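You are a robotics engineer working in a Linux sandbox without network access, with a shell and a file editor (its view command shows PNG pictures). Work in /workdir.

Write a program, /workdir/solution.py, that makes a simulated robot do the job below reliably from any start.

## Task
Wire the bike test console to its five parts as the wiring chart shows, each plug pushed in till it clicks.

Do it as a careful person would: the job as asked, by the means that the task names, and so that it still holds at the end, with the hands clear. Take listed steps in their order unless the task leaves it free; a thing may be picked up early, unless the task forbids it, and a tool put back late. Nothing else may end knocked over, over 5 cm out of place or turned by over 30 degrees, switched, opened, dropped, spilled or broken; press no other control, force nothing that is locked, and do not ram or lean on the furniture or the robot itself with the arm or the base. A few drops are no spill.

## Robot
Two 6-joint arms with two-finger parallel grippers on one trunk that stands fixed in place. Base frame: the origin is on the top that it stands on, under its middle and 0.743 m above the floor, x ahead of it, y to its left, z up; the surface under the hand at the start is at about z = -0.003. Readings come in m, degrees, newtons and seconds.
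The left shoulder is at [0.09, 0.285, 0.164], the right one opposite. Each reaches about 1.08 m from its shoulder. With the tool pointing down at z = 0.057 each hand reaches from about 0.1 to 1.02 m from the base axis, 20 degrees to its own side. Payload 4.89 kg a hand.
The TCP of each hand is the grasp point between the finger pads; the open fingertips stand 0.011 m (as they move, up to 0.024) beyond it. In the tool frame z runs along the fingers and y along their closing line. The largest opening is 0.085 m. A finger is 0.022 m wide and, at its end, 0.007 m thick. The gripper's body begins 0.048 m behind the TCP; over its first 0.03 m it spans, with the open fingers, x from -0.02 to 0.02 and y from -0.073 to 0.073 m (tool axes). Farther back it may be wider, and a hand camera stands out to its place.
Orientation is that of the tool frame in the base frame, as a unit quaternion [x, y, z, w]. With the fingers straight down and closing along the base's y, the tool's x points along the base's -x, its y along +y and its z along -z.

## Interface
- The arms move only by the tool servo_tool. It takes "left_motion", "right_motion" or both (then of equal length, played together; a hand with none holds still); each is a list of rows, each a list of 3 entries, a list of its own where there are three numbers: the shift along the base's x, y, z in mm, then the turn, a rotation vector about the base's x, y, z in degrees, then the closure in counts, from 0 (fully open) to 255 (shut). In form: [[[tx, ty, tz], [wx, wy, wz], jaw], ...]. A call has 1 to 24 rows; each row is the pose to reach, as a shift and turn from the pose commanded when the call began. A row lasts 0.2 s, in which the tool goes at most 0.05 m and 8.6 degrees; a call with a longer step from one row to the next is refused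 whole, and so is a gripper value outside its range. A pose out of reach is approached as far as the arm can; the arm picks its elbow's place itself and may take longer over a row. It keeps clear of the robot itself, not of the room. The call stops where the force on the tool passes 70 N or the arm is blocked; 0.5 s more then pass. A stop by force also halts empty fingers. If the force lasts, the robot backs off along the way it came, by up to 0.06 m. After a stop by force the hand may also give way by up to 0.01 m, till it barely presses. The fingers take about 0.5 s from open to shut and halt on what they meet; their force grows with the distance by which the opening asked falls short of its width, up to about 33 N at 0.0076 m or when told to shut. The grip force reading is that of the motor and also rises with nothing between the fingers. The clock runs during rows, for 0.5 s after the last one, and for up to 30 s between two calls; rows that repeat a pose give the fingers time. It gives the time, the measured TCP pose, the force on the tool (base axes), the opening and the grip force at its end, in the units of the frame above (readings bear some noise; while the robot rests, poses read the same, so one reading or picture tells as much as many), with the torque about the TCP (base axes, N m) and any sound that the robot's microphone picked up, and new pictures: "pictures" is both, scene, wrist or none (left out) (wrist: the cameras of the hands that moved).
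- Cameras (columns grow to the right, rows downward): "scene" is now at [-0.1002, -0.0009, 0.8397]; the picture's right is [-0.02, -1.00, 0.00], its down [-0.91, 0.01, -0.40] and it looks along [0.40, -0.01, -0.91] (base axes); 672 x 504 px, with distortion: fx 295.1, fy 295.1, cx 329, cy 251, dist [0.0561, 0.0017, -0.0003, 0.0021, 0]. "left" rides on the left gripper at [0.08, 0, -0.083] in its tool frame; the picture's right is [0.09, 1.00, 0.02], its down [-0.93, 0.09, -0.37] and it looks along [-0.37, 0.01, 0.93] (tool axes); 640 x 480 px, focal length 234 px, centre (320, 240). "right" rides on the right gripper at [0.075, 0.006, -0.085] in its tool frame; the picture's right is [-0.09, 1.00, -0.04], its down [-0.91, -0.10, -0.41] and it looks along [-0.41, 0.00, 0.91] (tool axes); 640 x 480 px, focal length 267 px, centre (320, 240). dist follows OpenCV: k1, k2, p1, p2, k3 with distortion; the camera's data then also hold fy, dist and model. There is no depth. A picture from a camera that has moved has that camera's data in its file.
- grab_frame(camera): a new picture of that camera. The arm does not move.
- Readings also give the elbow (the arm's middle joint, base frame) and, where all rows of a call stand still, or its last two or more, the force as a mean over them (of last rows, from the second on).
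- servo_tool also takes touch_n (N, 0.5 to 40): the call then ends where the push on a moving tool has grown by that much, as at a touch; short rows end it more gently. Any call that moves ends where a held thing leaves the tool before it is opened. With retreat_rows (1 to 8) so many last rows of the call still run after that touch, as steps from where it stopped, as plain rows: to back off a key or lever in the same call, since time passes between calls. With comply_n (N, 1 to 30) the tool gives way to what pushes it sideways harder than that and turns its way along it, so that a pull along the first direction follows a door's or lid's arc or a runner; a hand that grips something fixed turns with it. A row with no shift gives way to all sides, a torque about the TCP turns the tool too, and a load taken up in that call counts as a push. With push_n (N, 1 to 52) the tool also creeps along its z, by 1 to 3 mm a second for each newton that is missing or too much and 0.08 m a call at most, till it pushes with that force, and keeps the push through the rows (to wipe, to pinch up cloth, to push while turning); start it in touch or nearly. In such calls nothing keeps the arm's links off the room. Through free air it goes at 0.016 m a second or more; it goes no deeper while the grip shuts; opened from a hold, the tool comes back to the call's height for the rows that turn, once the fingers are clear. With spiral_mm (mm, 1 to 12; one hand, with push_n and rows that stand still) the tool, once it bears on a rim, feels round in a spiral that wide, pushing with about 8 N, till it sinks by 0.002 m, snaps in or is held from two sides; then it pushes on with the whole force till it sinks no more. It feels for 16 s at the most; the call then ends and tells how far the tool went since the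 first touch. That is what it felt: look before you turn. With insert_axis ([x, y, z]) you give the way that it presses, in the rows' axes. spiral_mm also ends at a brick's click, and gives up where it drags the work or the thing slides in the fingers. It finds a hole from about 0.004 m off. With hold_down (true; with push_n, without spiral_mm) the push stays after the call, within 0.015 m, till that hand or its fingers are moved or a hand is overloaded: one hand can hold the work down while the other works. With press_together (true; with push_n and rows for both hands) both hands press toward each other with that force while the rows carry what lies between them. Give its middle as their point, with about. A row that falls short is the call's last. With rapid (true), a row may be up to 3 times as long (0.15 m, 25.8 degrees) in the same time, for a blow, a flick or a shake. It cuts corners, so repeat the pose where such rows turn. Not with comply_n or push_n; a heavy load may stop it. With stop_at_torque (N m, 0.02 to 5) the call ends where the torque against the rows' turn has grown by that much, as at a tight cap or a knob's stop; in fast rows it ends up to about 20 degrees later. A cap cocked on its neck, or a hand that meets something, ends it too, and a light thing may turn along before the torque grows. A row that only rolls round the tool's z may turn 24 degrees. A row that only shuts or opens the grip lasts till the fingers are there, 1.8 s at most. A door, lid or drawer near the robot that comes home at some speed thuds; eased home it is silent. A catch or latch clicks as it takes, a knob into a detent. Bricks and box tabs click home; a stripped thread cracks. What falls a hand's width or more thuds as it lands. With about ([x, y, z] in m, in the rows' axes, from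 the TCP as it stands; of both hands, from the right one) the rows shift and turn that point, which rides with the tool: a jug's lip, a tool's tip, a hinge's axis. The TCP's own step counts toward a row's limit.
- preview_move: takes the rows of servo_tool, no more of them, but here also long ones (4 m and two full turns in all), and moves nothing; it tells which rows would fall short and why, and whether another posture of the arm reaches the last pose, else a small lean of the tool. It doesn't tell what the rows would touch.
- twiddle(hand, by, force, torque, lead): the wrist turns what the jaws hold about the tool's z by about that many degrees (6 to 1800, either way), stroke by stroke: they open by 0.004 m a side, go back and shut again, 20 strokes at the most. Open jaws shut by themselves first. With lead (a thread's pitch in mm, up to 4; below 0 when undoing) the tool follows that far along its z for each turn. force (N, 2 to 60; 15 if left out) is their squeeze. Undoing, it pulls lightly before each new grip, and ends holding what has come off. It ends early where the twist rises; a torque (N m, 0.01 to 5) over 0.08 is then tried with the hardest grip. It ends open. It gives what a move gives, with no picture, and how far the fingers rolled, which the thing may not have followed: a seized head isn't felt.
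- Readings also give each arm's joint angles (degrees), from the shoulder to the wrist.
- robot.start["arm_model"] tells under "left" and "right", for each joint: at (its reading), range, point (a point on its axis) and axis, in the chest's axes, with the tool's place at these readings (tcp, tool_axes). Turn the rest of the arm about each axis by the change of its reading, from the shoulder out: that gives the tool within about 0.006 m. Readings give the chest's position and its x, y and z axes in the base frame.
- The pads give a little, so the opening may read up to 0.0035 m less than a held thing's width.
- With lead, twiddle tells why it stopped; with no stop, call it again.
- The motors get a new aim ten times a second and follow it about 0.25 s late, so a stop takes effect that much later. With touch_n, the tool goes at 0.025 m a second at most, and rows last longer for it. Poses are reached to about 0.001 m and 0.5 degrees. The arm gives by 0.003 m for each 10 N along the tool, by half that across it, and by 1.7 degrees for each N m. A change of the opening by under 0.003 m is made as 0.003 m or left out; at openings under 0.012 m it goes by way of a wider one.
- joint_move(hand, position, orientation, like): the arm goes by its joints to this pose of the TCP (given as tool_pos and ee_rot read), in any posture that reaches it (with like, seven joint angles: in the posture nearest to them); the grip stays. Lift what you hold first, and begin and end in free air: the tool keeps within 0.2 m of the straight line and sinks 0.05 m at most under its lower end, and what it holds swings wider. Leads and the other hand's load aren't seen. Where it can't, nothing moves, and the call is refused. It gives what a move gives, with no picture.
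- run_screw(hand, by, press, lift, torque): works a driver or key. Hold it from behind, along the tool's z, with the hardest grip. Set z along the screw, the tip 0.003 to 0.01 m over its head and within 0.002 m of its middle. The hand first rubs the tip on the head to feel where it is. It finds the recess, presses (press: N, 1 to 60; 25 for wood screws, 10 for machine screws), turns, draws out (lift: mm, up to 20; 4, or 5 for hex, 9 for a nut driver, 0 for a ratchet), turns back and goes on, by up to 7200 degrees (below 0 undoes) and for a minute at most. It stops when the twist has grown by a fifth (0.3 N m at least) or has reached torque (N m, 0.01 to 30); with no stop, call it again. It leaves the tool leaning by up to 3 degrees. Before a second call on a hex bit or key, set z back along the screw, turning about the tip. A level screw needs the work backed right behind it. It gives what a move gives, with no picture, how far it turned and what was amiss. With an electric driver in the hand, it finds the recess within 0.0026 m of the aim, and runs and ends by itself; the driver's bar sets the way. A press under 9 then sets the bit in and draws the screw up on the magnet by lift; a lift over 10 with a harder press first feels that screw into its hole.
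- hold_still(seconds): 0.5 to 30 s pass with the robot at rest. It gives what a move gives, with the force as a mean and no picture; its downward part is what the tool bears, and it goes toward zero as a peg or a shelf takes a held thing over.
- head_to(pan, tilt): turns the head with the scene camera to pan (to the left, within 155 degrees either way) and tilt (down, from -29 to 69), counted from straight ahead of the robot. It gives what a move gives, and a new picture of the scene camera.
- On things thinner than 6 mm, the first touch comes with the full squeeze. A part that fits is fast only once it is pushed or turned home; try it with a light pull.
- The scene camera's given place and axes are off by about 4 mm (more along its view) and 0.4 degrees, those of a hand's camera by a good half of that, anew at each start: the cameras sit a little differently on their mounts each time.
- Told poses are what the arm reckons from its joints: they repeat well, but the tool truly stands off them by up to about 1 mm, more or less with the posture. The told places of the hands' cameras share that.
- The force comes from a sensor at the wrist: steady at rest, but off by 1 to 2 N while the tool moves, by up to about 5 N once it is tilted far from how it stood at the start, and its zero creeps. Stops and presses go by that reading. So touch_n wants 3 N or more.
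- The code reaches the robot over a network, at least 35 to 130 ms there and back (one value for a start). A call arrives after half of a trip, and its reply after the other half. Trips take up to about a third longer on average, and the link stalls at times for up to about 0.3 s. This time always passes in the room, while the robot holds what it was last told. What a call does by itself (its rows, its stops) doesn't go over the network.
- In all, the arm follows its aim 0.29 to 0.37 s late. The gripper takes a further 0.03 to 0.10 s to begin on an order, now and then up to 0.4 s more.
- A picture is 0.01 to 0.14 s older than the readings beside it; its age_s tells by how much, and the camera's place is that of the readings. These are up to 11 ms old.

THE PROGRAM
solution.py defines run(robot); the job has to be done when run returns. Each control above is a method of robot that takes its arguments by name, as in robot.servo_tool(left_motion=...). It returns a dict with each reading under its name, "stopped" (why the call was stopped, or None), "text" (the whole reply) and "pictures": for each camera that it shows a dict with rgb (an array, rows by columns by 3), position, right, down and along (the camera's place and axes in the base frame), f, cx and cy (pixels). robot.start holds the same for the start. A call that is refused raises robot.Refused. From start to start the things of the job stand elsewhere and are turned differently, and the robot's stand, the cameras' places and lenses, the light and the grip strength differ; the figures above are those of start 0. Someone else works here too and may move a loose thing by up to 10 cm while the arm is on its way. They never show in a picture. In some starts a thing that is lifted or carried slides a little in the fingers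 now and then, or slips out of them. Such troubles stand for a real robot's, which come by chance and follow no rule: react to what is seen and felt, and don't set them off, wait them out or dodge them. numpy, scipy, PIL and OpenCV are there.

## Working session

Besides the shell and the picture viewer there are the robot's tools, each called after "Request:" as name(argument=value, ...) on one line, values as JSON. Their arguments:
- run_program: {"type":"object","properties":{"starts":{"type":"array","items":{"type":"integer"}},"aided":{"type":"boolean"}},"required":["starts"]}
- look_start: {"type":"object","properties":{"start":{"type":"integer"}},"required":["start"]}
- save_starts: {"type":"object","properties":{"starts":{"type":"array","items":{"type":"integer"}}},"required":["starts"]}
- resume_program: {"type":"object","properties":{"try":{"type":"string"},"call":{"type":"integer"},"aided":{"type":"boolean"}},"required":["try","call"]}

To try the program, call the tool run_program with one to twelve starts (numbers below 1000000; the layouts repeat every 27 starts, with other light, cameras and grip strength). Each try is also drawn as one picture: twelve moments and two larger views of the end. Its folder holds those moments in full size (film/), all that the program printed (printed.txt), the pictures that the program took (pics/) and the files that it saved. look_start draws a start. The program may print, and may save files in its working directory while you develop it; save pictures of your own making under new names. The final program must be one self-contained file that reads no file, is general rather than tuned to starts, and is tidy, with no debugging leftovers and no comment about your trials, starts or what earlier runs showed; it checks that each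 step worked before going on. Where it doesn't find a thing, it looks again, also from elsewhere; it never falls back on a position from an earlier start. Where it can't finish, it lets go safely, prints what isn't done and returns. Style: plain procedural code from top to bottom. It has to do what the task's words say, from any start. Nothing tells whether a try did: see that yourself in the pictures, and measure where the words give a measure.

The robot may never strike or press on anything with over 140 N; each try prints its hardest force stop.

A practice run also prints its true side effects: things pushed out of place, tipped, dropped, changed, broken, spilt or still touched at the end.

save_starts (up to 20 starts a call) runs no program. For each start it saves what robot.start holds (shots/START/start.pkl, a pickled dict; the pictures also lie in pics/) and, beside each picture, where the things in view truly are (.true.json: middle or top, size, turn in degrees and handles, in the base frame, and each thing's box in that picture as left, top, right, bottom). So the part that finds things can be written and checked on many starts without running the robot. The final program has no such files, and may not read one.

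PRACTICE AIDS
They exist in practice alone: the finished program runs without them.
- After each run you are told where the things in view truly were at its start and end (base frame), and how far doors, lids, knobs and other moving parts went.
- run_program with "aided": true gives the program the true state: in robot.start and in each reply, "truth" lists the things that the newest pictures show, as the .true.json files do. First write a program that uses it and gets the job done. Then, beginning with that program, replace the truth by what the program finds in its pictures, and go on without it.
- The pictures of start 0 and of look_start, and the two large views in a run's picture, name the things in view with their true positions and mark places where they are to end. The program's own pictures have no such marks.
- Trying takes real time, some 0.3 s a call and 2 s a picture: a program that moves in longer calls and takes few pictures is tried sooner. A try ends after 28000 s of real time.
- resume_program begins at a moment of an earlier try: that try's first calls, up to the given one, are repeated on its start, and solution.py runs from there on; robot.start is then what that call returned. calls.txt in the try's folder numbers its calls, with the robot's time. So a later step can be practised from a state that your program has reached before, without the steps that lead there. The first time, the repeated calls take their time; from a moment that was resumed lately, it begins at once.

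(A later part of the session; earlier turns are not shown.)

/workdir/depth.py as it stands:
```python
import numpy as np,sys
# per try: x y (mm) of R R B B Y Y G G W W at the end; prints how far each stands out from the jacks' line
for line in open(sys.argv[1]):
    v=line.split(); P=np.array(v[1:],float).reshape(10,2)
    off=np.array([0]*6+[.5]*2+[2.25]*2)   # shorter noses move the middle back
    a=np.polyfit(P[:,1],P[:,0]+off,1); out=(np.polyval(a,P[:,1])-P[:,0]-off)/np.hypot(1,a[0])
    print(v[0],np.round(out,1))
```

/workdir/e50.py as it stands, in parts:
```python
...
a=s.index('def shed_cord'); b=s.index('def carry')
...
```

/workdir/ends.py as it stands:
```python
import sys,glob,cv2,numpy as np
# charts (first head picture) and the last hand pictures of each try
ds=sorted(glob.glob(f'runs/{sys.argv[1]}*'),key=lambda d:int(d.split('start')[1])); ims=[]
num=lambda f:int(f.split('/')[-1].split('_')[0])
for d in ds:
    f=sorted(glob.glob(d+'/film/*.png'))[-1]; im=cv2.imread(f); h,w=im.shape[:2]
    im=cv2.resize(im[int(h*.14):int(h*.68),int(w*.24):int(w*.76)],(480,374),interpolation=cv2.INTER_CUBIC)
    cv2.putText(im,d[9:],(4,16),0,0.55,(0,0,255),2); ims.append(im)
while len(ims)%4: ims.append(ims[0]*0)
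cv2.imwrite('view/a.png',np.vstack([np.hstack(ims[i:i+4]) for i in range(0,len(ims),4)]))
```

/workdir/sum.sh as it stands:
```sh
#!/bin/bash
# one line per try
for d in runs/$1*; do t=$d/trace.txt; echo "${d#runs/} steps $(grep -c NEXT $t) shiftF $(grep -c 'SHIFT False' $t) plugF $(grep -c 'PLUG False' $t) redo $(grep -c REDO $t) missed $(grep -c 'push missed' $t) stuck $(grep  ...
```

```bash
cd /workdir; ./sum.sh 035; for d in runs/035_*; do echo $d $(grep seats $d/trace.txt | tail -3 | sed 's/.*{//; s/}//' | tr '\n' ' '); done; python3 ends.py 035
```

```text
035_start135 steps 17 shiftF 0 plugF 0 redo 0 missed 1 stuck 0 pickF 1 slip 2 slack 0 shed 0 foul 0 limit 0 blocked 0 sounds 
035_start136 steps 18 shiftF 3 plugF 1 redo 1 missed 2 stuck 0 pickF 0 slip 2 slack 0 shed 0 foul 0 limit 0 blocked 0 sounds  1 heard: pop 
035_start137 steps 14 shiftF 0 plugF 0 redo 0 missed 1 stuck 0 pickF 0 slip 0 slack 0 shed 0 foul 0 limit 0 blocked 0 sounds 
035_start138 steps 14 shiftF 0 plugF 0 redo 0 missed 2 stuck 0 pickF 0 slip 1 slack 0 shed 0 foul 0 limit 0 blocked 0 sounds 
035_start139 steps 14 shiftF 1 plugF 0 redo 0 missed 0 stuck 0 pickF 0 slip 0 slack 0 shed 0 foul 0 limit 0 blocked 0 sounds 
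035_start141 steps 26 shiftF 1 plugF 1 redo 1 missed 0 stuck 0 pickF 0 slip 1 slack 0 shed 0 foul 0 limit 0 blocked 0 sounds  1 heard: pop 
035_start142 steps 12 shiftF 0 plugF 0 redo 0 missed 0 stuck 0 pickF 0 slip 1 slack 0 shed 0 foul 0 limit 0 blocked 0 sounds 
035_start144 steps 13 shiftF 0 plugF 0 redo 0 missed 2 stuck 0 pickF 0 slip 0 slack 0 shed 0 foul 0 limit 0 blocked 0 sounds 
035_start147 steps 18 shiftF 0 plugF 0 redo 0 missed 0 stuck 0 pickF 0 slip 1 slack 0 shed 0 foul 0 limit 0 blocked 0 sounds 
035_start148 steps 15 shiftF 0 plugF 0 redo 0 missed 2 stuck 1 pickF 0 slip 0 slack 1 shed 0 foul 0 limit 0 blocked 0 sounds 
035_start155 steps 31 shiftF 2 plugF 0 redo 1 missed 1 stuck 0 pickF 7 slip 0 slack 0 shed 0 foul 0 limit 0 blocked 0 sounds  1 heard: pop 
035_start156 steps 16 shiftF 2 plugF 1 redo 0 missed 3 stuck 0 pickF 0 slip 0 slack 0 shed 0 foul 1 limit 0 blocked 0 sounds 
runs/035_start135 0: 0.7, 1: 0.4, 2: 0.5, 3: 0.3, 4: 1.6 5: 0.6, 6: 1.7 7: 0.5, 8: 0.1, 9: 2.0
runs/035_start136 0: 1.4, 1: 1.1, 2: 0.8, 3: 1.1, 4: 1.8 5: 0.8, 6: 0.3 7: -0.0, 8: 0.2, 9: 0.2
runs/035_start137 0: 0.7, 1: 0.5, 2: 0.2, 3: 0.3, 4: 1.3 5: 0.5, 6: 0.1 7: 0.3, 8: 0.0, 9: 1.7
runs/035_start138 0: 0.8, 1: 0.8, 2: 0.4, 3: 0.3, 4: 1.6 5: 0.4, 6: 0.0 7: 0.2, 8: 0.0, 9: 1.3
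runs/035_start139 0: 0.7, 1: 0.6, 2: 0.4, 3: 0.2, 4: 1.7 5: 0.7, 6: 1.0 7: -0.0, 8: 0.2, 9: 0.4
runs/035_start141 0: 0.4, 1: 0.3, 2: 0.6, 3: -0.0, 4: 0.6 5: 0.9, 6: 1.1 7: 0.8, 8: 0.7, 9: 0.9
runs/035_start142 0: 1.1, 1: 0.8, 2: 1.0, 3: 0.7, 4: 1.8 5: 0.7, 6: 0.4 7: 1.0, 8: 0.6, 9: 1.7
runs/035_start144 0: 0.5, 1: 0.7, 2: 0.7, 3: 0.3, 4: 1.6 5: 0.5, 6: 0.5 7: 0.7, 8: 0.1, 9: 1.4
runs/035_start147 0: 0.5, 1: 0.3, 2: 0.4, 3: 0.3, 4: 1.5 5: 0.4, 6: 0.3 7: 0.3, 8: 0.5, 9: 1.5
runs/035_start148 0: 0.7, 1: 0.6, 2: 0.4, 3: 0.1, 4: 2.3 5: 0.7, 6: 0.3 7: 0.3, 8: -0.3, 9: 0.8
runs/035_start155 0: 0.5, 1: -0.2, 2: -0.1, 3: -0.2, 4: 0.6 5: 0.7, 6: -0.0 7: 0.3, 8: 0.4, 9: 1.4
runs/035_start156 0: 0.5, 1: 0.2, 2: -0.0, 3: 0.0, 4: 1.0 5: 1.4, 6: 0.7 7: -0.0, 8: 0.2, 9: 1.3
```

View /workdir/view/a.png

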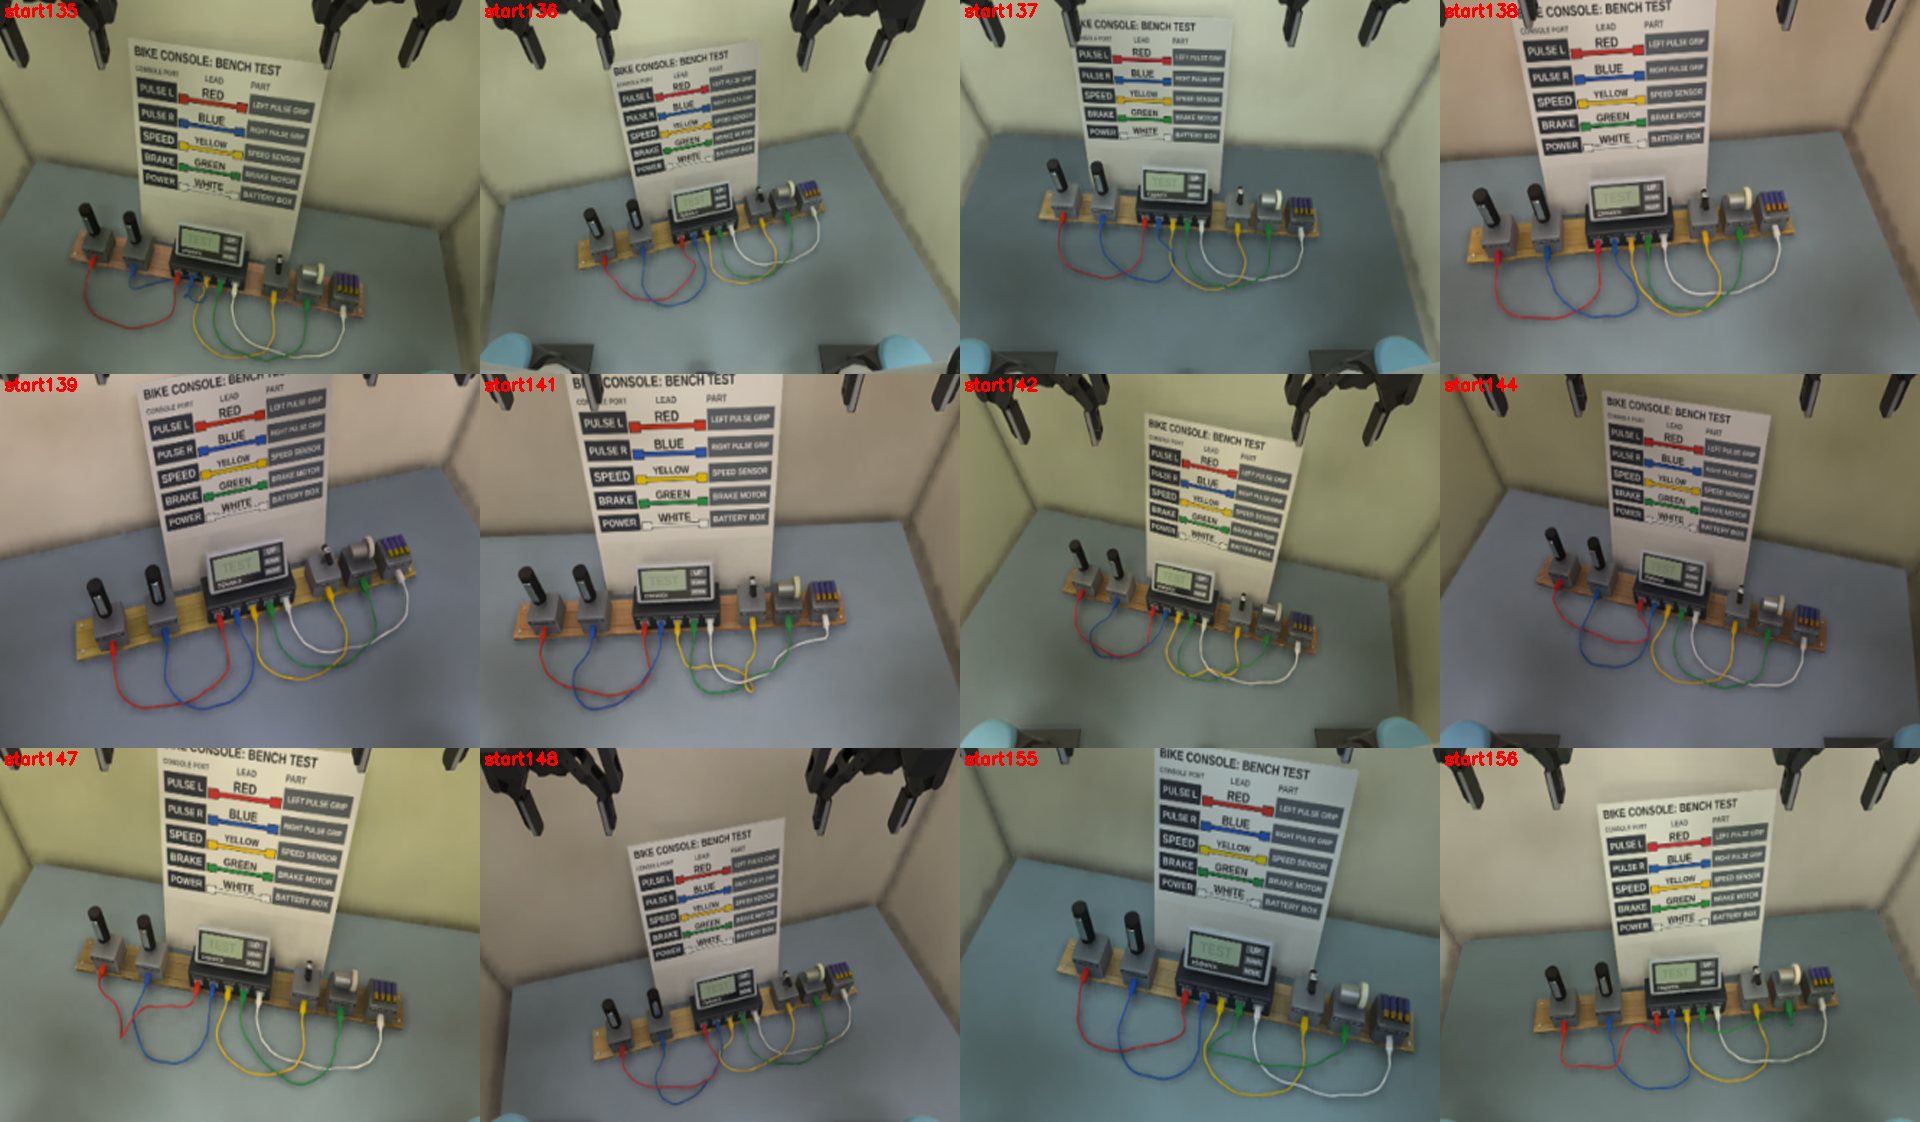

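```bash
cd /workdir && cat > view/d35.txt <<'EOF'
135 448 351 401 107 390 68 424 234 385 27 348 -159 377 -13 330 -247 367 -52 310 -340
136 374 322 432 83 402 206 442 42 451 2 496 -183 461 -40 516 -271 469 -81 537 -363
137 491 357 474 112 483 238 471 70 468 28 455 -161 465 -14 448 -251 460 -56 440 -346
138 417 389 441 144 428 269 444 102 449 61 466 -129 452 19 475 -218 454 -23 482 -313
139 365 282 425 41 394 165 434 1 444 -39 489 -223 453 -78 509 -311 461 -118 531 -403
141 429 437 441 189 434 317 443 149 445 108 454 -82 447 66 458 -172 447 26 461 -267
142 526 382 468 143 498 266 458 102 448 61 403 -123 437 20 381 -210 426 -20 357 -302
144 519 389 464 145 492 273 455 107 446 67 404 -117 437 29 384 -205 427 -10 361 -297
147 459 92 503 338 482 221 451 53 444 14 409 -172 436 -25 392 -261 427 -64 373 -354
148 334 273 395 32 363 157 405 -8 415 -47 460 -231 424 -87 482 -319 432 -127 503 -411
155 511 285 456 45 484 168 447 4 438 -37 396 -222 428 -78 375 -309 417 -119 353 -402
156 390 288 412 41 401 168 415 0 419 -41 435 -230 422 -82 442 -320 424 -123 449 -414
EOF
python3 depth.py view/d35.txt; cat tr.sh; grep -n -A14 'NEXT blue' runs/035_start135/trace.txt | cut -c1-230 | head -90; tail -5 runs/035_start135/trace.txt
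```

```text
135 [-0.3 -1.   2.3  0.8 -0.7 -0.1 -1.   0.2 -0.4  0.3]
136 [ 0.2 -0.2  0.1 -0.4  0.2 -0.2 -0.1  0.5 -0.  -0.1]
137 [ 0.1  0.  -0.2  0.1  0.2 -0.  -0.3  0.2  0.1 -0.2]
138 [-0.1 -0.6  0.4  0.5 -0.6  0.6 -0.1 -0.3  0.2  0. ]
139 [ 0.4 -0.7  0.   0.1 -0.1 -0.1 -0.1  0.9 -0.  -0.4]
141 [-0.2 -0.   0.7 -0.1 -0.1  0.2 -0.5  0.2 -0.3  0.1]
142 [ 0.2 -0.1 -0.1 -0.1 -0.1 -0.1  0.3  0.2 -0.2 -0. ]
144 [-0.1 -0.3  0.6  0.1 -0.   0.3 -0.1 -0.1 -0.7  0.3]
147 [-0.9  0.7  0.  -0.1 -0.3  0.2 -0.1  0.2 -0.   0.2]
148 [ 0.3 -0.4  0.4 -0.3 -0.6  0.4 -0.1 -0.1  0.2  0.2]
155 [-0.2  0.3  0.2  0.  -0.3 -0.2 -0.1  0.5 -0.1 -0.3]
156 [ 0.4 -0.3 -0.2  0.3 -0.2  0.2 -0.1  0.5 -0.3 -0.2]
#!/bin/bash
awk -F'[][ ]' -v a=${2:-0} -v b=${3:-9999} '$2>=a && $2<=b' runs/$1/trace.txt | grep -E "${4:-NEXT|SHED|FOULED|!!|PLUG False|SHIFT|REDO|seats|no room|push (missed|stuck)|failed|held False|SLIP}" | sed -e 's/servo_tool stopped in row//; s/the force on the tool//; s/by as much as was asked.*//; s/(the readings[^)]*)//' | cut -c1-${W:-130}
93:[424 t895] NEXT blue [-134, 4, 26] -> 6 left DRAW 0.5
94-[425 t899]   look [('b', -124, -2, 15, 0.67)]
95-[426 t901]   no room [ 4.3 -0.0 -0.0]
96-[433 t905]     hover [ 5.9 -0.0 -0.0] [0.62, 0.6, 0.42] 
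97-[435 t907]   !! servo_tool stopped in row 12 (left hand): the force on the tool changed by as much as was asked; the commanded pose now lies on the row's line, as far along as t []
98-[437 t913]     take True lean 0 step 4 w/gap/tips [ 3.5 14.0  0.5] read 3.2
99-[444 t947]   SHIFT True  to [-120, 134, 11]
100:[449 t947] NEXT blue [-126, 50, 41] -> 6 left DRAW 0.5
101-[450 t951]   look [('b', -123, 46, 39, 0.96)]
102-[456 t957]     hover [ 7.3 -0.0 -0.0] [0.93, 0.96, 0.9] 
103-[462 t968]     take True lean 15 step 0 w/gap/tips [13.1 24.1  1.0] read 13.1
104-[474 t1011]     held True [ 1.7 -1.1 -3.8] -> [ 2.9 -2.4 -2.0] 0.65 SLIP  
105-[485 t1021]     push clicked  -11.2/0 -9.4/2 -7.1/4 -5.1/4 -3.6/6 -2.2/10 -1.1/17 1.3/16* 1.6/23 1.3/1 side [-0.2 -1.2] [ 0.0 -0.5]
106-[490 t1049]   PLUG True
107:[523 t1049] NEXT blue [-252, 146, -176] -> 1 right  0.0
108-[524 t1056]   look [('b', -248, 142, -176, 0.99)]
109-[534 t1061]     hover [ 6.9 -0.0  0.0] [0.99, 0.99, 0.94] 
110-[538 t1069]     take True lean 0 step 0 w/gap/tips [13.1 19.1  1.0] read 13.1
111-[547 t1117]   SHIFT True goal to [-51, -219, 11]
112:[551 t1117] NEXT blue [-204, 52, -146] -> 1 left  0.0
113-[552 t1121]   look [('b', -201, 49, -145, 1.0)]
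114-[557 t1130]     hover [ 7.7 -0.0 13.7] [0.98, 0.97, 0.98] 
115-[563 t1140]     take True lean 8 step 0 w/gap/tips [13.1 24.1  1.0] read 13.1
116-[568 t1153]     held True [ 0.9 -1.4  0.2] -> [ 2.2 -2.7  1.4] 0.63   hole [ 0.0 -0.2]
117-[571 t1156]     push missed  -13.8/7 -13.6/16 side [-0.3 -0.5] [-0.1  2.2]
118-[586 t1171]     push clicked  -12.7/3 -10.2/6 -7.3/4 -6.4/8 -5.4/12 -4.0/15 -2.9/21 -2.4/28 -3.6/27 0.0/23 -1.6/22* -1.5/29 -1.9/-1 side [-1.2 -1.6] [0.4 0.0]
119-[591 t1199]   PLUG True
120-[592 t1202] seats left {0: 0.7, 1: 0.4, 2: 0.5, 3: 0.3, 4: 1.6}
121-[594 t1209] seats left {5: 0.6, 6: 1.7}
122-[596 t1216] seats right {7: 0.5, 8: 0.1, 9: 2.0}
[586 t1171]     push clicked  -12.7/3 -10.2/6 -7.3/4 -6.4/8 -5.4/12 -4.0/15 -2.9/21 -2.4/28 -3.6/27 0.0/23 -1.6/22* -1.5/29 -1.9/-1 side [-1.2 -1.6] [0.4 0.0]
[591 t1199]   PLUG True
[592 t1202] seats left {0: 0.7, 1: 0.4, 2: 0.5, 3: 0.3, 4: 1.6}
[594 t1209] seats left {5: 0.6, 6: 1.7}
[596 t1216] seats right {7: 0.5, 8: 0.1, 9: 2.0}
```

```bash
cd /workdir && cat pics.py; ls runs/035_start135/pics | tail -12; python3 - <<'EOF'
import cv2,glob,numpy as np
fs=[glob.glob(f'/workdir/runs/035_start135/pics/{n}_*.png')[0] for n in (568,592,594)]
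ims=[cv2.imread(f) for f in fs]
ims=[cv2.resize(im[120:400,160:480],None,fx=2,fy=2,interpolation=cv2.INTER_CUBIC) for im in ims]
cv2.imwrite('/workdir/view/a.png',np.hstack(ims))
EOF
```

```text
import sys,pickle,cv2,numpy as np
# usage: pics.py run cols scale n|a-b ...   (call numbers as in trace.txt)
st,log=pickle.load(open(f'runs/{sys.argv[1]}/log.pkl','rb')); cols,sc=int(sys.argv[2]),float(sys.argv[3]); ims=[]
for a in sys.argv[4:]:
    a=[int(x) for x in a.split('-')]
    for n in range(a[0],min(len(log),a[-1])+1):
        for c,p in log[n-1][2]['pictures'].items():
            im=cv2.imdecode(p['rgb'],1)[...,::-1]
            im=im[150:420,155:515] if c=='scene' else im[::-1,::-1]
            im=cv2.resize(im,(int(640*sc),int(480*sc)),interpolation=cv2.INTER_CUBIC if sc>=1 or c=='scene' else cv2.INTER_AREA); cv2.putText(im,f'{n} {c}',(4,14),0,0.5,(0,255,255),1); ims.append(im)
while len(ims)%cols: ims.append(ims[0]*0)
cv2.imwrite('view/a.png',np.vstack([np.hstack(ims[i:i+cols]) for i in range(0,len(ims),cols)]))
606_left.json
606_left.png
613_left.json
613_left.png
617_left.json
617_left.png
642_left.json
642_left.png
644_left.json
644_left.png
646_right.json
646_right.pngTraceback (most recent call last):
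  File "<stdin>", line 2, in <module>
IndexError: list index out of range
```

View /workdir/view/a.png

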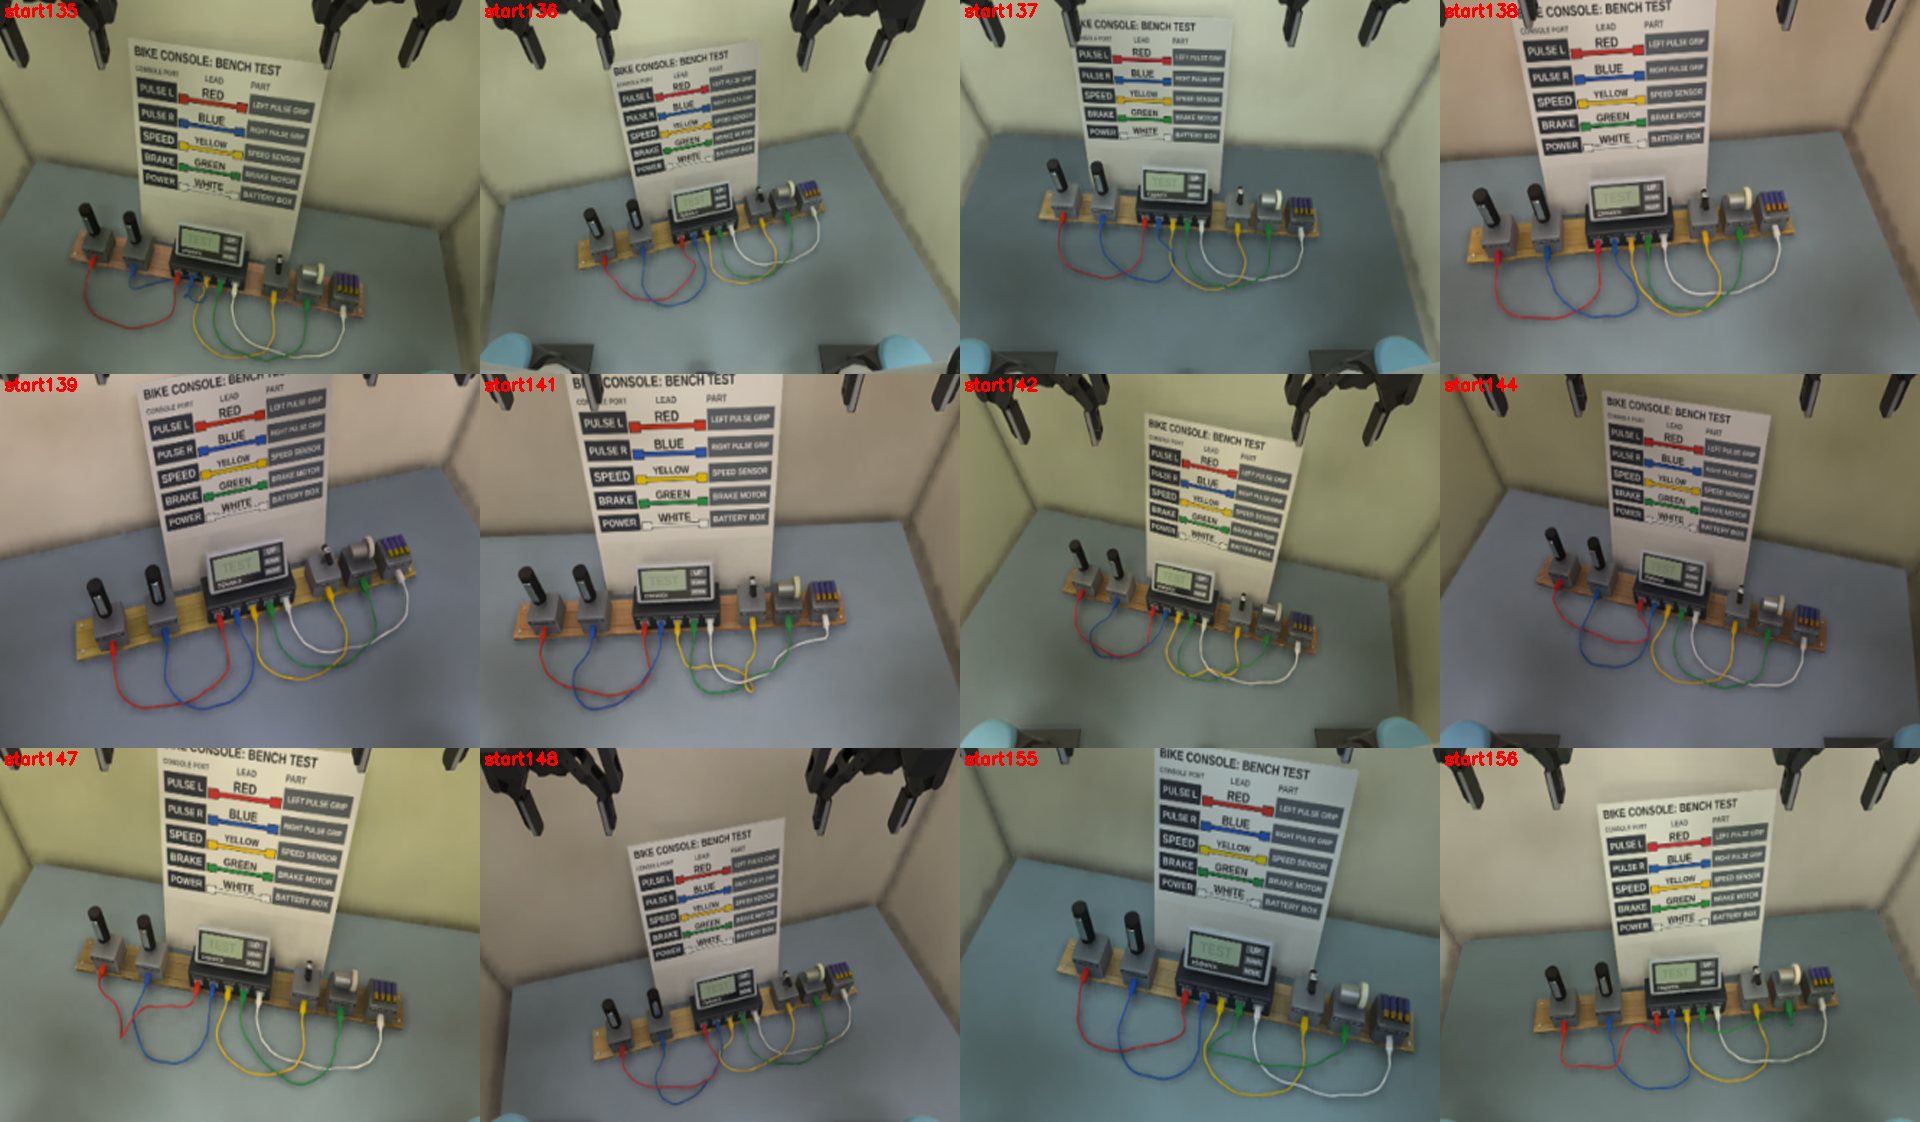

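```bash
cd /workdir && python3 - <<'EOF'
import cv2,glob,numpy as np
fs=[glob.glob(f'/workdir/runs/035_start135/pics/{n}_*.png')[0] for n in (617,642,644)]
ims=[cv2.imread(f)[::-1,::-1] for f in fs]
ims=[cv2.resize(im[100:340,190:450],None,fx=2.2,fy=2.2,interpolation=cv2.INTER_CUBIC) for im in ims]
cv2.imwrite('/workdir/view/b.png',np.hstack(ims))
EOF
```

```text
(no output)
```

View /workdir/view/b.png

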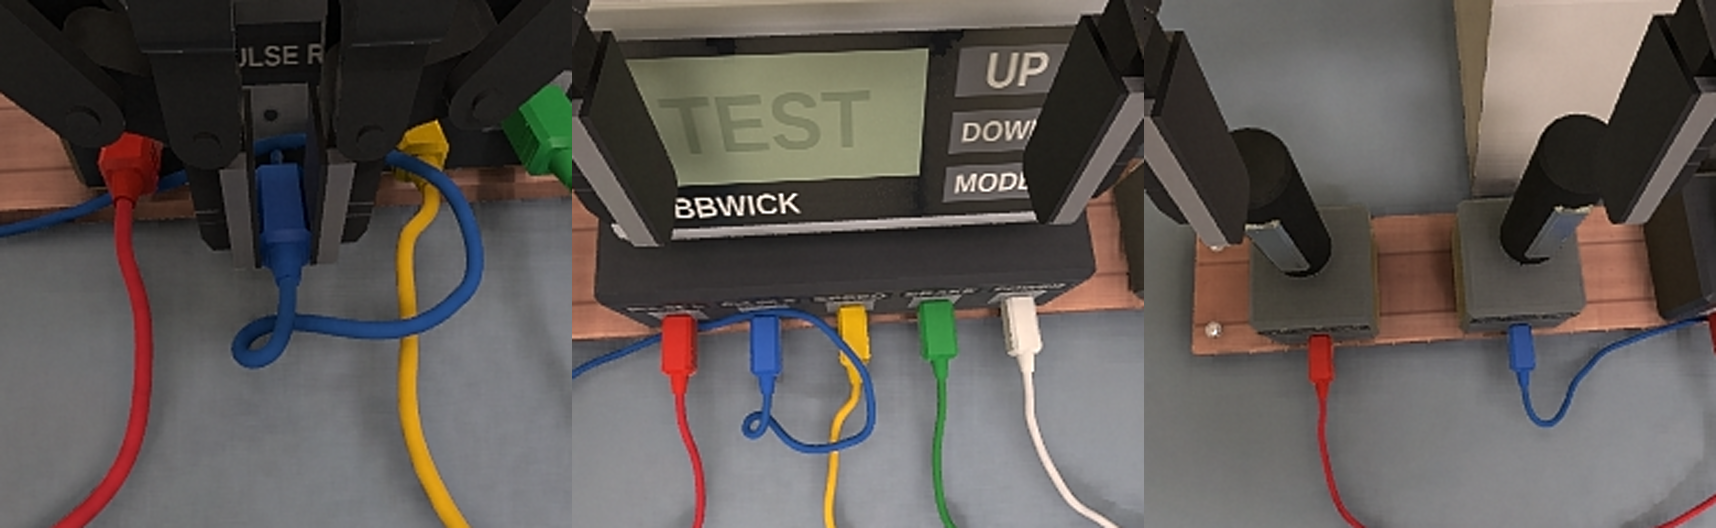

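```bash
cd /workdir && cat parts/20_cam.py parts/40_map.py parts/41_fit.py parts/42_find.py
```

```text
# ---------------------------------------------------------------- cameras

def make_view(picture):
    axes = np.array([picture["right"], picture["down"], picture["along"]], float).T
    return {"rgb": np.asarray(picture["rgb"], np.float32), "position": np.array(picture["position"], float),
            "axes": Rotation.from_matrix(axes).as_matrix(),
            "focal": np.array([picture["f"], picture.get("fy", picture["f"])], float),
            "centre": np.array([picture["cx"], picture["cy"]], float) - 0.5,
            "dist": np.array(picture.get("dist", np.zeros(5)), float)}


def project(view, points):
    """Pixels at which a view shows points."""
    seen = (np.asarray(points) - view["position"]) @ view["axes"]
    depth = np.maximum(seen[..., 2], 1e-3)
    x, y = np.clip(seen[..., 0] / depth, -2, 2), np.clip(seen[..., 1] / depth, -2, 2)
    if view["dist"].any():
        k1, k2, p1, p2, k3 = view["dist"]
        r2 = np.minimum(x * x + y * y, 3.0)
        bulge = 1 + r2 * (k1 + r2 * (k2 + r2 * k3))
        x, y = (x * bulge + 2 * p1 * x * y + p2 * (r2 + 2 * x * x),
                y * bulge + 2 * p2 * x * y + p1 * (r2 + 2 * y * y))
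    return np.stack([x, y], -1) * view["focal"] + view["centre"]


def in_view(view, pixels, margin=2):
    height, width = view["rgb"].shape[:2]
    return ((pixels > margin) & (pixels < np.array([width, height]) - 1 - margin)).all(-1)


def sample(image, pixels):
    """An image's values at a grid of pixels."""
    pixels = pixels.astype(np.float32)
    return cv2.remap(image, pixels[..., 0], pixels[..., 1], cv2.INTER_LINEAR, borderMode=cv2.BORDER_REPLICATE)


def pad_outline(gap):
    """Points on the dark edges of both open pads in the tool frame, with each edge's direction and outward side."""
    rows = []
    for side in (1, -1):
        inner, back = side * gap / 2, side * (gap / 2 + 1.3 * MM)
        rows += [[-PAD_HALF, inner, OPEN_TIP - z, 0, 0, 1, -1, 0, 0] for z in np.linspace(4, 28, 12) * MM]
        rows += [[PAD_HALF, back, OPEN_TIP - z, 0, 0, 1, 1, 0, 0] for z in np.linspace(4, 34, 12) * MM]
        rows += [[x, inner, OPEN_TIP, 1, 0, 0, 0, 0, 1] for x in np.linspace(-8, 8, 12) * MM]
    return np.split(np.array(rows), 3, axis=1)


def shifted(view, error):
    return dict(view, position=view["position"] + error[:3],
                axes=Rotation.from_rotvec(error[3:]).as_matrix() @ view["axes"])


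def edge_normals(view, points, tangents, outward):
    pixels = project(view, points)
    normals = (project(view, points + 1e-4 * tangents) - pixels)[:, ::-1] * [1, -1]
    normals /= np.linalg.norm(normals, axis=1, keepdims=True) + 1e-12
    away = project(view, points + 1e-4 * outward) - pixels
    return pixels, normals * np.sign((normals * away).sum(1, keepdims=True))


def mount_error(view, gap):
    """How far a hand camera sits off its told place, from a view of its own open pads (all in the tool frame).

    Also returns the share of the pads' outline that fits."""
    bright = view["rgb"].max(2)
    level = np.log(cv2.GaussianBlur(bright, (0, 0), 0.7) + 5)
    points, tangents, outward = pad_outline(gap)
    _, normals = edge_normals(view, points, tangents, outward)
    shifts = np.stack(np.meshgrid(*[np.arange(-9, 9.1, 0.75) * MM] * 3), -1).reshape(-1, 1, 3)
    pixels = project(view, points - shifts)
    steps = sample(level, pixels + 1.2 * normals) - sample(level, pixels - 1.2 * normals)
    error = np.r_[shifts[np.tanh(steps / 0.4).mean(1).argmax(), 0], 0, 0, 0]
    offsets = np.arange(-2.5, 2.6, 0.25)
    for _ in range(2):
        pixels, normals = edge_normals(shifted(view, error), points, tangents, outward)
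        rise = np.diff(sample(bright, pixels[:, None] + offsets[:, None] * normals[:, None]), axis=1)
        rise = np.clip(rise - 0.3 * rise.max(1, keepdims=True), 0, None) + 1e-9
        edge = pixels + normals * (rise @ (offsets[1:] - 0.125) / rise.sum(1))[:, None]

        def misfit(guess):
            across = ((project(shifted(view, guess), points) - edge) * normals).sum(1)
            return np.r_[across / 0.3, guess[:3] / (3 * MM), guess[3:] / (0.15 * DEG)]

        error = least_squares(misfit, error, loss="cauchy", x_scale=MM).x
    return error, np.mean(np.abs(misfit(error)[:-6]) < 2)


def seen_from(view, origin, axes):
    """A view, told in another frame."""
    return dict(view, position=(view["position"] - origin) @ axes, axes=axes.T @ view["axes"])


def hand_view(job, hand):
    """What a hand's camera sees now, with the error of its mount taken out."""
    if hand not in (job["reply"].get("pictures") or {}):
        job["reply"] = dict(job["reply"], pictures=job["robot"].grab_frame(camera=hand)["pictures"])
    view = make_view(job["reply"]["pictures"][hand])
    view["table"] = np.median(view["rgb"][:140:4, 120:-120:4], (0, 1))
    return shifted(view, (job["mount"][hand].reshape(2, 3) @ tool_axes(measured(job, hand)).T).ravel())


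def calibrate(job, hand):
    """Finds how a hand's camera sits on its mount, with the table as the pads' backdrop."""
    job["gap"][hand], fits = WIDE, []
    for left, yaw in ((0.1, 0), (0.0, 60), (-0.05, -60)):
        fly(job, hand, on_rail(job, -0.17, left * SIDE[hand], 0.085, yaw * DEG), look=True)
        pose = measured(job, hand)
        fits.append(mount_error(seen_from(hand_view(job, hand), pose[:3], tool_axes(pose)), finger_gap(job, hand)))
        if fits[-1][1] > 0.7:
            break
    job["mount"][hand], share = max(fits, key=lambda fit: fit[1])
    return share > 0.45


# ---------------------------------------------------------------- finding plugs

def tint(ratio, colour):
    """How strongly colours, given relative to the table's, show a lead's colour: as such, and per brightness."""
    red, green, blue = np.moveaxis(ratio, -1, 0)
    light = (red + green + blue) / 3
    u, v = red - green, (red + green) / 2 - blue
    if colour == "white":
        vivid = np.clip(np.hypot(u, v) / (light + 0.05) / 0.12 - 2.2, 0, 1)
        strength = (red - blue + 0.5 * np.clip(light - 1.08, 0, None)) * (1 - vivid)
        return strength, np.clip(strength / 0.4, 0, 1) * np.clip(light / 0.2 - 3.3, 0, 1)
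    hue, spread, full = HUES[colour]
    off = np.abs(wrap(np.arctan2(v, u) - hue * DEG)) / DEG
    strength = np.hypot(u, v) * np.clip((spread - off) / 10, 0, 1)
    return strength, np.clip(strength / (light + 0.1) / full, 0, 1)


def table_map(job, view, centre, half, step):
    """The leads as seen from above, on a level grid round centre: rows run ahead, columns to the left."""
    ahead, left = heading(job["rail"][3])
    a, b = (np.arange(-size, size, step) for size in half)
    points = centre + a[:, None, None] * ahead + b[None, :, None] * left
    behind, aside, _ = np.moveaxis(local(job["rail"], points), -1, 0)
    x, y = points[..., 0], np.abs(points[..., 1])
    robot = (x < 0.1) | ((x < 0.14) & ((y < 0.06) | (y > 0.2))) | ((x < 0.185) & (y > 0.27))
    pixels = project(view, points)
    seen = in_view(view, pixels) & ~robot & (behind < -0.012) & (np.abs(aside) < 0.58)
    if "table" in view:
        seen &= pixels[..., 1] < 360
    rgb = sample(view["rgb"], pixels)
    usual = np.median(rgb[seen], 0) if seen.any() else np.full(3, 128.0)
    ratio = (rgb + 4) / (usual + 4)
    plain = seen & (np.ptp(ratio, axis=2) < 0.25 * ratio.mean(2)) & (ratio.mean(2) > 0.55)
    coarse = max(1, round(3 * MM / step))
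    backdrop = cv2.medianBlur(np.where(plain[..., None], rgb, usual)[::coarse, ::coarse].astype(np.uint8), 21)
    ratio = (rgb + 4) / (cv2.resize(cv2.blur(backdrop.astype(np.float32), (5, 5)), rgb.shape[1::-1]) + 4.5)
    cover = {colour: (tint(ratio, colour)[1] * seen).astype(np.float32) for colour in KINDS}
    cover["white"] *= 1 - cv2.dilate(np.maximum(cover["red"], cover["yellow"]), np.ones((3, 3)))
    rise = (job["rail"][2] + SOCKET_HEIGHT - centre[2]) / (view["position"][2] - centre[2])
    behind, aside, _ = np.moveaxis(local(job["rail"], points + rise * (view["position"] - points)), -1, 0)
    for socket in job["seated"]:
        cover[job["colours"][socket]][(behind > -0.048) & (np.abs(aside - job["places"][socket]) < 0.018)] = 0
    return {"corner": points[0, 0], "axes": np.array([left, ahead]).T / step, "step": step, "points": points,
            "seen": seen, "cover": cover, "view": view}


def on_map(ground, layer, points):
    """A map layer's values under points of any shape."""
    cells = (np.asarray(points) - ground["corner"]) @ ground["axes"]
    return ndimage.map_coordinates(layer, [cells[..., 1], cells[..., 0]], order=1, mode="nearest")


def plug_spots(ground, colour, scale):
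    """The places on a map that look like a plug of a colour, best first, as (score, pose)."""
    cover, step = ground["cover"][colour], ground["step"]
    stride = max(1, round(2 * MM / step))
    thick = cv2.GaussianBlur(cover, (0, 0), 4 * MM / step)[::stride, ::stride].ravel()
    order = np.argsort(-thick)[:900]
    centres = ground["points"][::stride, ::stride].reshape(-1, 3)[order[thick[order] > 0.5]]
    half = SHAPES[KINDS[colour]]["width"] / 2 / MM
    patches = [(1.0, np.linspace(-11, 11, 6), [2.5 - half, 0, half - 2.5]), (0.3, [-19, -23, -27], [0]),
               (-0.5, np.linspace(-12, 12, 5), [-half - 5, half + 5]), (-0.4, [20, 24, 28], [-4, 0, 4]),
               (-0.3, [-21, -26], [-8, 8])]
    probes = np.array([[x, y, 0, weight / len(xs) / len(ys)] for weight, xs, ys in patches for x in xs for y in ys])
    yaws = np.arange(-180, 180, 7.5) * DEG
    turned = np.array([probes[:, :3] @ attitude(yaw).T for yaw in yaws]) * MM * scale
    scores = on_map(ground, cover, centres[:, None, None] + turned) @ probes[:, 3] / 1.3
    spots = []
    while scores.size and scores.max() > 0.38 and len(spots) < 5:
        i, j = np.unravel_index(scores.argmax(), scores.shape)
        spots.append((scores[i, j], np.r_[centres[i], yaws[j], 0, 0]))
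        apart = np.abs(local(spots[-1][1], centres))
        scores[(apart[:, 0] < 28 * MM) & (apart[:, 1] < 10 * MM)] = 0
    return spots


def plug_solids(kind, scale):
    """The corners of a plug's body, strain relief and first bit of cord, about the body's middle."""
    body = []
    for x, inset in ((-BODY / 2, 1.3 * MM), (2 * MM - BODY / 2, 0), (BODY / 2 - MM, 0), (BODY / 2, MM)):
        y, z = SHAPES[kind]["width"] / 2 + 0.3 * MM - inset, HEIGHT / 2 - inset
        body += [[x, i * (y - cut), j * (z - 2 * MM + cut)] for i in (1, -1) for j in (1, -1) for cut in (0, 2 * MM)]
    turns = np.arange(12) * np.pi / 6
    rings = [np.c_[np.full(12, -BODY / 2 - x * MM), radius * MM * np.cos(turns), radius * MM * np.sin(turns)]
             for x, radius in ((0, 4.5), (9, 2.9), (7, 2.6), (20, 5))]
    return [np.array(body) * scale, np.vstack(rings[:2]) * scale, np.vstack(rings[2:]) * scale]


def plug_outline(view, pose, solids):
    """Points (in the plug's frame) on the outline that a view has of a plug, with their normals in the picture."""
    flat = [project(view, placed(pose, solid)).astype(np.float32) for solid in solids]
    hulls = [cv2.convexHull(corners, returnPoints=False).ravel() for corners in flat]
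    points, normals = [], []
    for k in (0, 1):
        ring, solid = flat[k][hulls[k]], solids[k][hulls[k]]
        sides = np.roll(ring, -1, 0) - ring
        lengths = np.linalg.norm(sides, axis=1) + 1e-9
        ends = np.cumsum(lengths)
        for at in (np.arange((64, 24)[k]) + 0.5) * ends[-1] / (64, 24)[k]:
            i = np.searchsorted(ends, at)
            part = 1 - (ends[i] - at) / lengths[i]
            pixel = (ring[i] + part * sides[i]).tolist()
            if all(cv2.pointPolygonTest(flat[m][hulls[m]], pixel, True) < (-1, -1, 0)[m] for m in range(3) if m != k):
                points.append(solid[i] + part * (solid[(i + 1) % len(ring)] - solid[i]))
                normals.append(sides[i, ::-1] * [1, -1] / lengths[i])
    return np.array(points), np.array(normals)


def plug_edges(view, colour, pose, solids, reach):
    """Where a plug's colour really ends near its outline: the points, normals and edges, and the outline's count."""
    points, normals = plug_outline(view, pose, solids)
    pixels = project(view, placed(pose, points))
    offsets = np.arange(-reach - 1.5, reach + 1.6, 0.25)
    rgb = sample(view["rgb"], pixels[:, None] + offsets[:, None] * normals[:, None])
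    strength, cover = tint((rgb + 4) / (view["table"] + 4), colour)
    inside, outside = strength[:, :-12], strength[:, 12:]
    fall = (inside - outside) / (np.abs(inside) + np.abs(outside) + 0.25) * (cover[:, :-12] > 0.3)
    best = (fall * (1 - 0.35 * (offsets[6:-6] / reach) ** 2)).argmax(1)
    window = best[:, None] + np.arange(12)
    slope = np.take_along_axis(-np.diff(strength, axis=1), window, 1)
    slope = np.clip(slope - 0.3 * slope.max(1, keepdims=True), 0, None) + 1e-9
    edges = pixels + normals * (((offsets[window] + 0.125) * slope).sum(1) / slope.sum(1))[:, None]
    good = (fall[np.arange(len(best)), best] > 0.2) & in_view(view, pixels)
    return points[good], normals[good], edges[good], len(points)


def fit_plug(views, colour, scale, guess, spread, prior=None):
    """Fits a plug's pose to its outline in views; spread tells how far it may lie from the prior.

    Also returns the share of the outline that fits in each view."""
    solids = plug_solids(KINDS[colour], scale)
    prior = guess if prior is None else prior
    sigma = np.array(spread) * ([MM] * 3 + [DEG] * 3)
    pose = np.array(guess, float)
    for reach in (5, 3, 2):
        found = [plug_edges(view, colour, pose, solids, reach) for view in views]

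        def across(trial):
            return [((project(view, placed(trial, points)) - edges) * normals).sum(1)
                    for view, (points, normals, edges, _) in zip(views, found)]

        def misfit(trial):
            off = np.concatenate(across(trial)) / (0.25 * reach)
            return np.r_[0.7 * np.sign(off) * np.sqrt(np.log1p(off ** 2)), (trial - prior) / sigma]

        pose = least_squares(misfit, pose, x_scale=[MM] * 3 + [3 * DEG] * 3, max_nfev=15).x
    return pose, [np.clip(1.4 - np.abs(off), 0, 1).sum() / edges[3] for off, edges in zip(across(pose), found)]


def fit_lying(job, hand, views, colour, guess):
    """Fits a plug that may lie tipped or rolled. It is taken to lie flat unless the views clearly show otherwise."""
    period = np.pi if KINDS[colour] == "block" else np.pi / 2
    rolls = np.array([0, 30, -30, 90] if KINDS[colour] == "block" else [0, 28, -28]) * DEG
    fits = [fit_plug(views, colour, job["scale"], np.r_[guess[:5], roll], (5, 5, 2, 8, 6, 20)) for roll in rolls]
    pose, shares = max(fits, key=lambda fit: sum(fit[1]) - 0.08 * abs(np.sin(fit[0][5])))
    raised = pose[2] - job["table"][hand] - HEIGHT * job["scale"] / 2
    pose[5] = (pose[5] + period / 2) % period - period / 2
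    pose[4:] *= (np.abs(pose[4:]) > [4.5 * DEG, 9 * DEG]) & (raised > 0)
    return pose, shares


def plug_size(job, colour, measure):
    return SHAPES[KINDS[colour]][measure] * job["scale"]


def follow_cord(ground, colour, plug_pose):
    """Poses every 5 mm along a lead's cord, from a plug on as far as the cord can be followed."""
    bends, curls = np.meshgrid(np.arange(-30, 31, 5) * DEG, np.arange(-20, 21, 5) * DEG, indexing="ij")
    turns = bends[..., None] + curls[..., None] * np.arange(-1, 11) / 3
    cover = cv2.GaussianBlur(ground["cover"][colour], (0, 0), 1.3)
    trail, unseen = [np.r_[placed(plug_pose, [-20 * MM, 0, 0]), plug_pose[3], 0, 0]], 0
    while len(trail) < 70 and unseen < 4:
        yaws = trail[-1][3] + turns
        probes = trail[-1][:3] - np.cumsum(np.stack([np.cos(yaws), np.sin(yaws), 0 * yaws], -1), 2) * 5 * MM / 3
        scores = on_map(ground, cover, probes).mean(2) - 0.5 * (bends ** 2 + curls ** 2)
        best = np.unravel_index(scores.argmax(), scores.shape)
        trail.append(np.r_[probes[best][2], yaws[best][1], 0, 0])
        unseen = unseen + 1 if on_map(ground, cover, probes[best])[2] < 0.25 else 0
    return np.array(trail[:len(trail) - unseen])


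def pinned_at(job, ground, colour, trail):
    """How many steps along a cord a finished lead lies on it that would be dragged along with it, else 0."""
    points = trail[:17, :3]
    line = np.linspace(points, np.vstack([points[1:], points[-1]]), 5)
    covers = [on_map(ground, cover, line).max(0) for other, cover in ground["cover"].items()
              if opposed(job, colour, other) and not open_sockets(job, other)]
    return max((step + 1 for cover in covers for step in np.flatnonzero(cover > 0.6)), default=0)


def look_from(job, hand, spot, heights, lean):
    """A view of a hand's camera from over a spot on the table, at the first height that is clear of the rig."""
    job["gap"][hand] = WIDE
    poses = [nudged(np.r_[spot[:2], job["table"][hand], job["rail"][3], lean, 0], 0.075 + 0.09 * lean, up=height)
             for height in heights]
    fly(job, hand, next((pose for pose in poses if clear_of_rig(job, [pose], WIDE, 0.012)), poses[-1]), look=True)
    return hand_view(job, hand)


def look_down(job, hand, place):
    """Maps the table round a place from above and measures the loose plugs there, with their cords."""
    centre = np.r_[place[:2], job["table"][hand] + HEIGHT * job["scale"] / 2] - 0.06 * heading(job["rail"][3])[0]
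    view = look_from(job, hand, (centre + 2 * place[:3]) / 3, (0.16, 0.19, 0.23), -15 * DEG)
    ground = table_map(job, view, centre, (0.19, 0.27), MM)
    ground["plugs"] = []
    for colour in KINDS:
        for score, spot in plug_spots(ground, colour, job["scale"]) if open_sockets(job, colour) else ():
            plug = {"colour": colour, "pose": spot, "share": 0.0, "score": score}
            for turn in (0, 15, -15, 180):
                pose, (share,) = fit_plug([view], colour, job["scale"], spot + [0, 0, 0, turn * DEG, 0, 0],
                                          (10, 10, 0.7, 15, 2, 1))
                if share > plug["share"]:
                    plug.update(pose=pose, share=share)
                if share > 0.8 or score + share < 0.8:
                    break
            if plug["share"] + score > 1.1:
                trail = follow_cord(ground, colour, plug["pose"])
                ground["plugs"].append(dict(plug, trail=trail, pinned=pinned_at(job, ground, colour, trail)))
    ground["plugs"].sort(key=lambda plug: -plug["share"] - plug["score"])
    ranks = [[other["colour"] for other in ground["plugs"][:i]].count(plug["colour"])
             for i, plug in enumerate(ground["plugs"])]
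    ground["plugs"] = [plug for rank, plug in zip(ranks, ground["plugs"])
                       if rank < len(open_sockets(job, plug["colour"]))]
    return ground


def look_aside(job, hand, ground, plug):
    """Measures a plug from a second side, which tells how high it lies and how it is tipped."""
    first, camera = plug["pose"], ground["view"]["position"]
    spots = [placed(first, [0, 0.09 * side, 0]) for side in (1, -1)]
    spot = min(spots, key=lambda spot: distance(spot, on_rail(job, -0.13, 0.9 * local(job["rail"], first[:3])[1], 0)))
    plug["views"] = [ground["view"], look_from(job, hand, spot, (0.11, 0.16, 0.19, 0.23), -15 * DEG)]
    best = 0.3 + 0.7 * plug["share"]
    for rise, pitch in ((0, 0), (5, 0), (5, 15), (5, -15), (12, 0), (12, 25), (12, -25), (22, 0)):
        guess = np.r_[first[:3] + (camera - first[:3]) * rise * MM / (camera[2] - first[2]), first[3], pitch * DEG, 0]
        pose, shares = fit_plug(plug["views"], plug["colour"], job["scale"], guess, (5, 5, 4, 8, 8, 8))
        if sum(shares) - 0.01 * rise > best and shares[1] > 0.3:
            best, plug["pose"] = sum(shares) - 0.01 * rise, pose
        if best > 1.5:
            break
    plug["pose"], _ = fit_lying(job, hand, plug["views"], plug["colour"], plug["pose"])


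def seated_plug(job, hand, view, socket):
    """The plug that a view shows in a socket, with how far it stands out, or None if there is none."""
    colour = job["colours"][socket]
    home = nudged(np.r_[job["sockets"][hand][socket], job["rail"][3], 0, job["seated"][socket]],
                  ahead=-BODY * job["scale"] / 2)
    probes = placed(home, [[[x * MM, 0, HEIGHT / 2] for x in range(-12, 12, 2)]])
    if tint((sample(view["rgb"], project(view, probes)) + 4) / (view["table"] + 4), colour)[1].mean() < 0.25:
        return None
    fits = [fit_plug([view], colour, job["scale"], nudged(home, ahead=-out * MM), (3, 3, 0.1, 0.5, 0.5, 3))
            for out in (0, 4, 8)]
    pose, (share,) = max(fits, key=lambda fit: fit[1][0] - 20 * distance(fit[0], home))
    pose = pose if share > 0.45 else home
    return {"colour": colour, "pose": pose, "out": -local(home, pose[:3])[0], "views": [view]}
```

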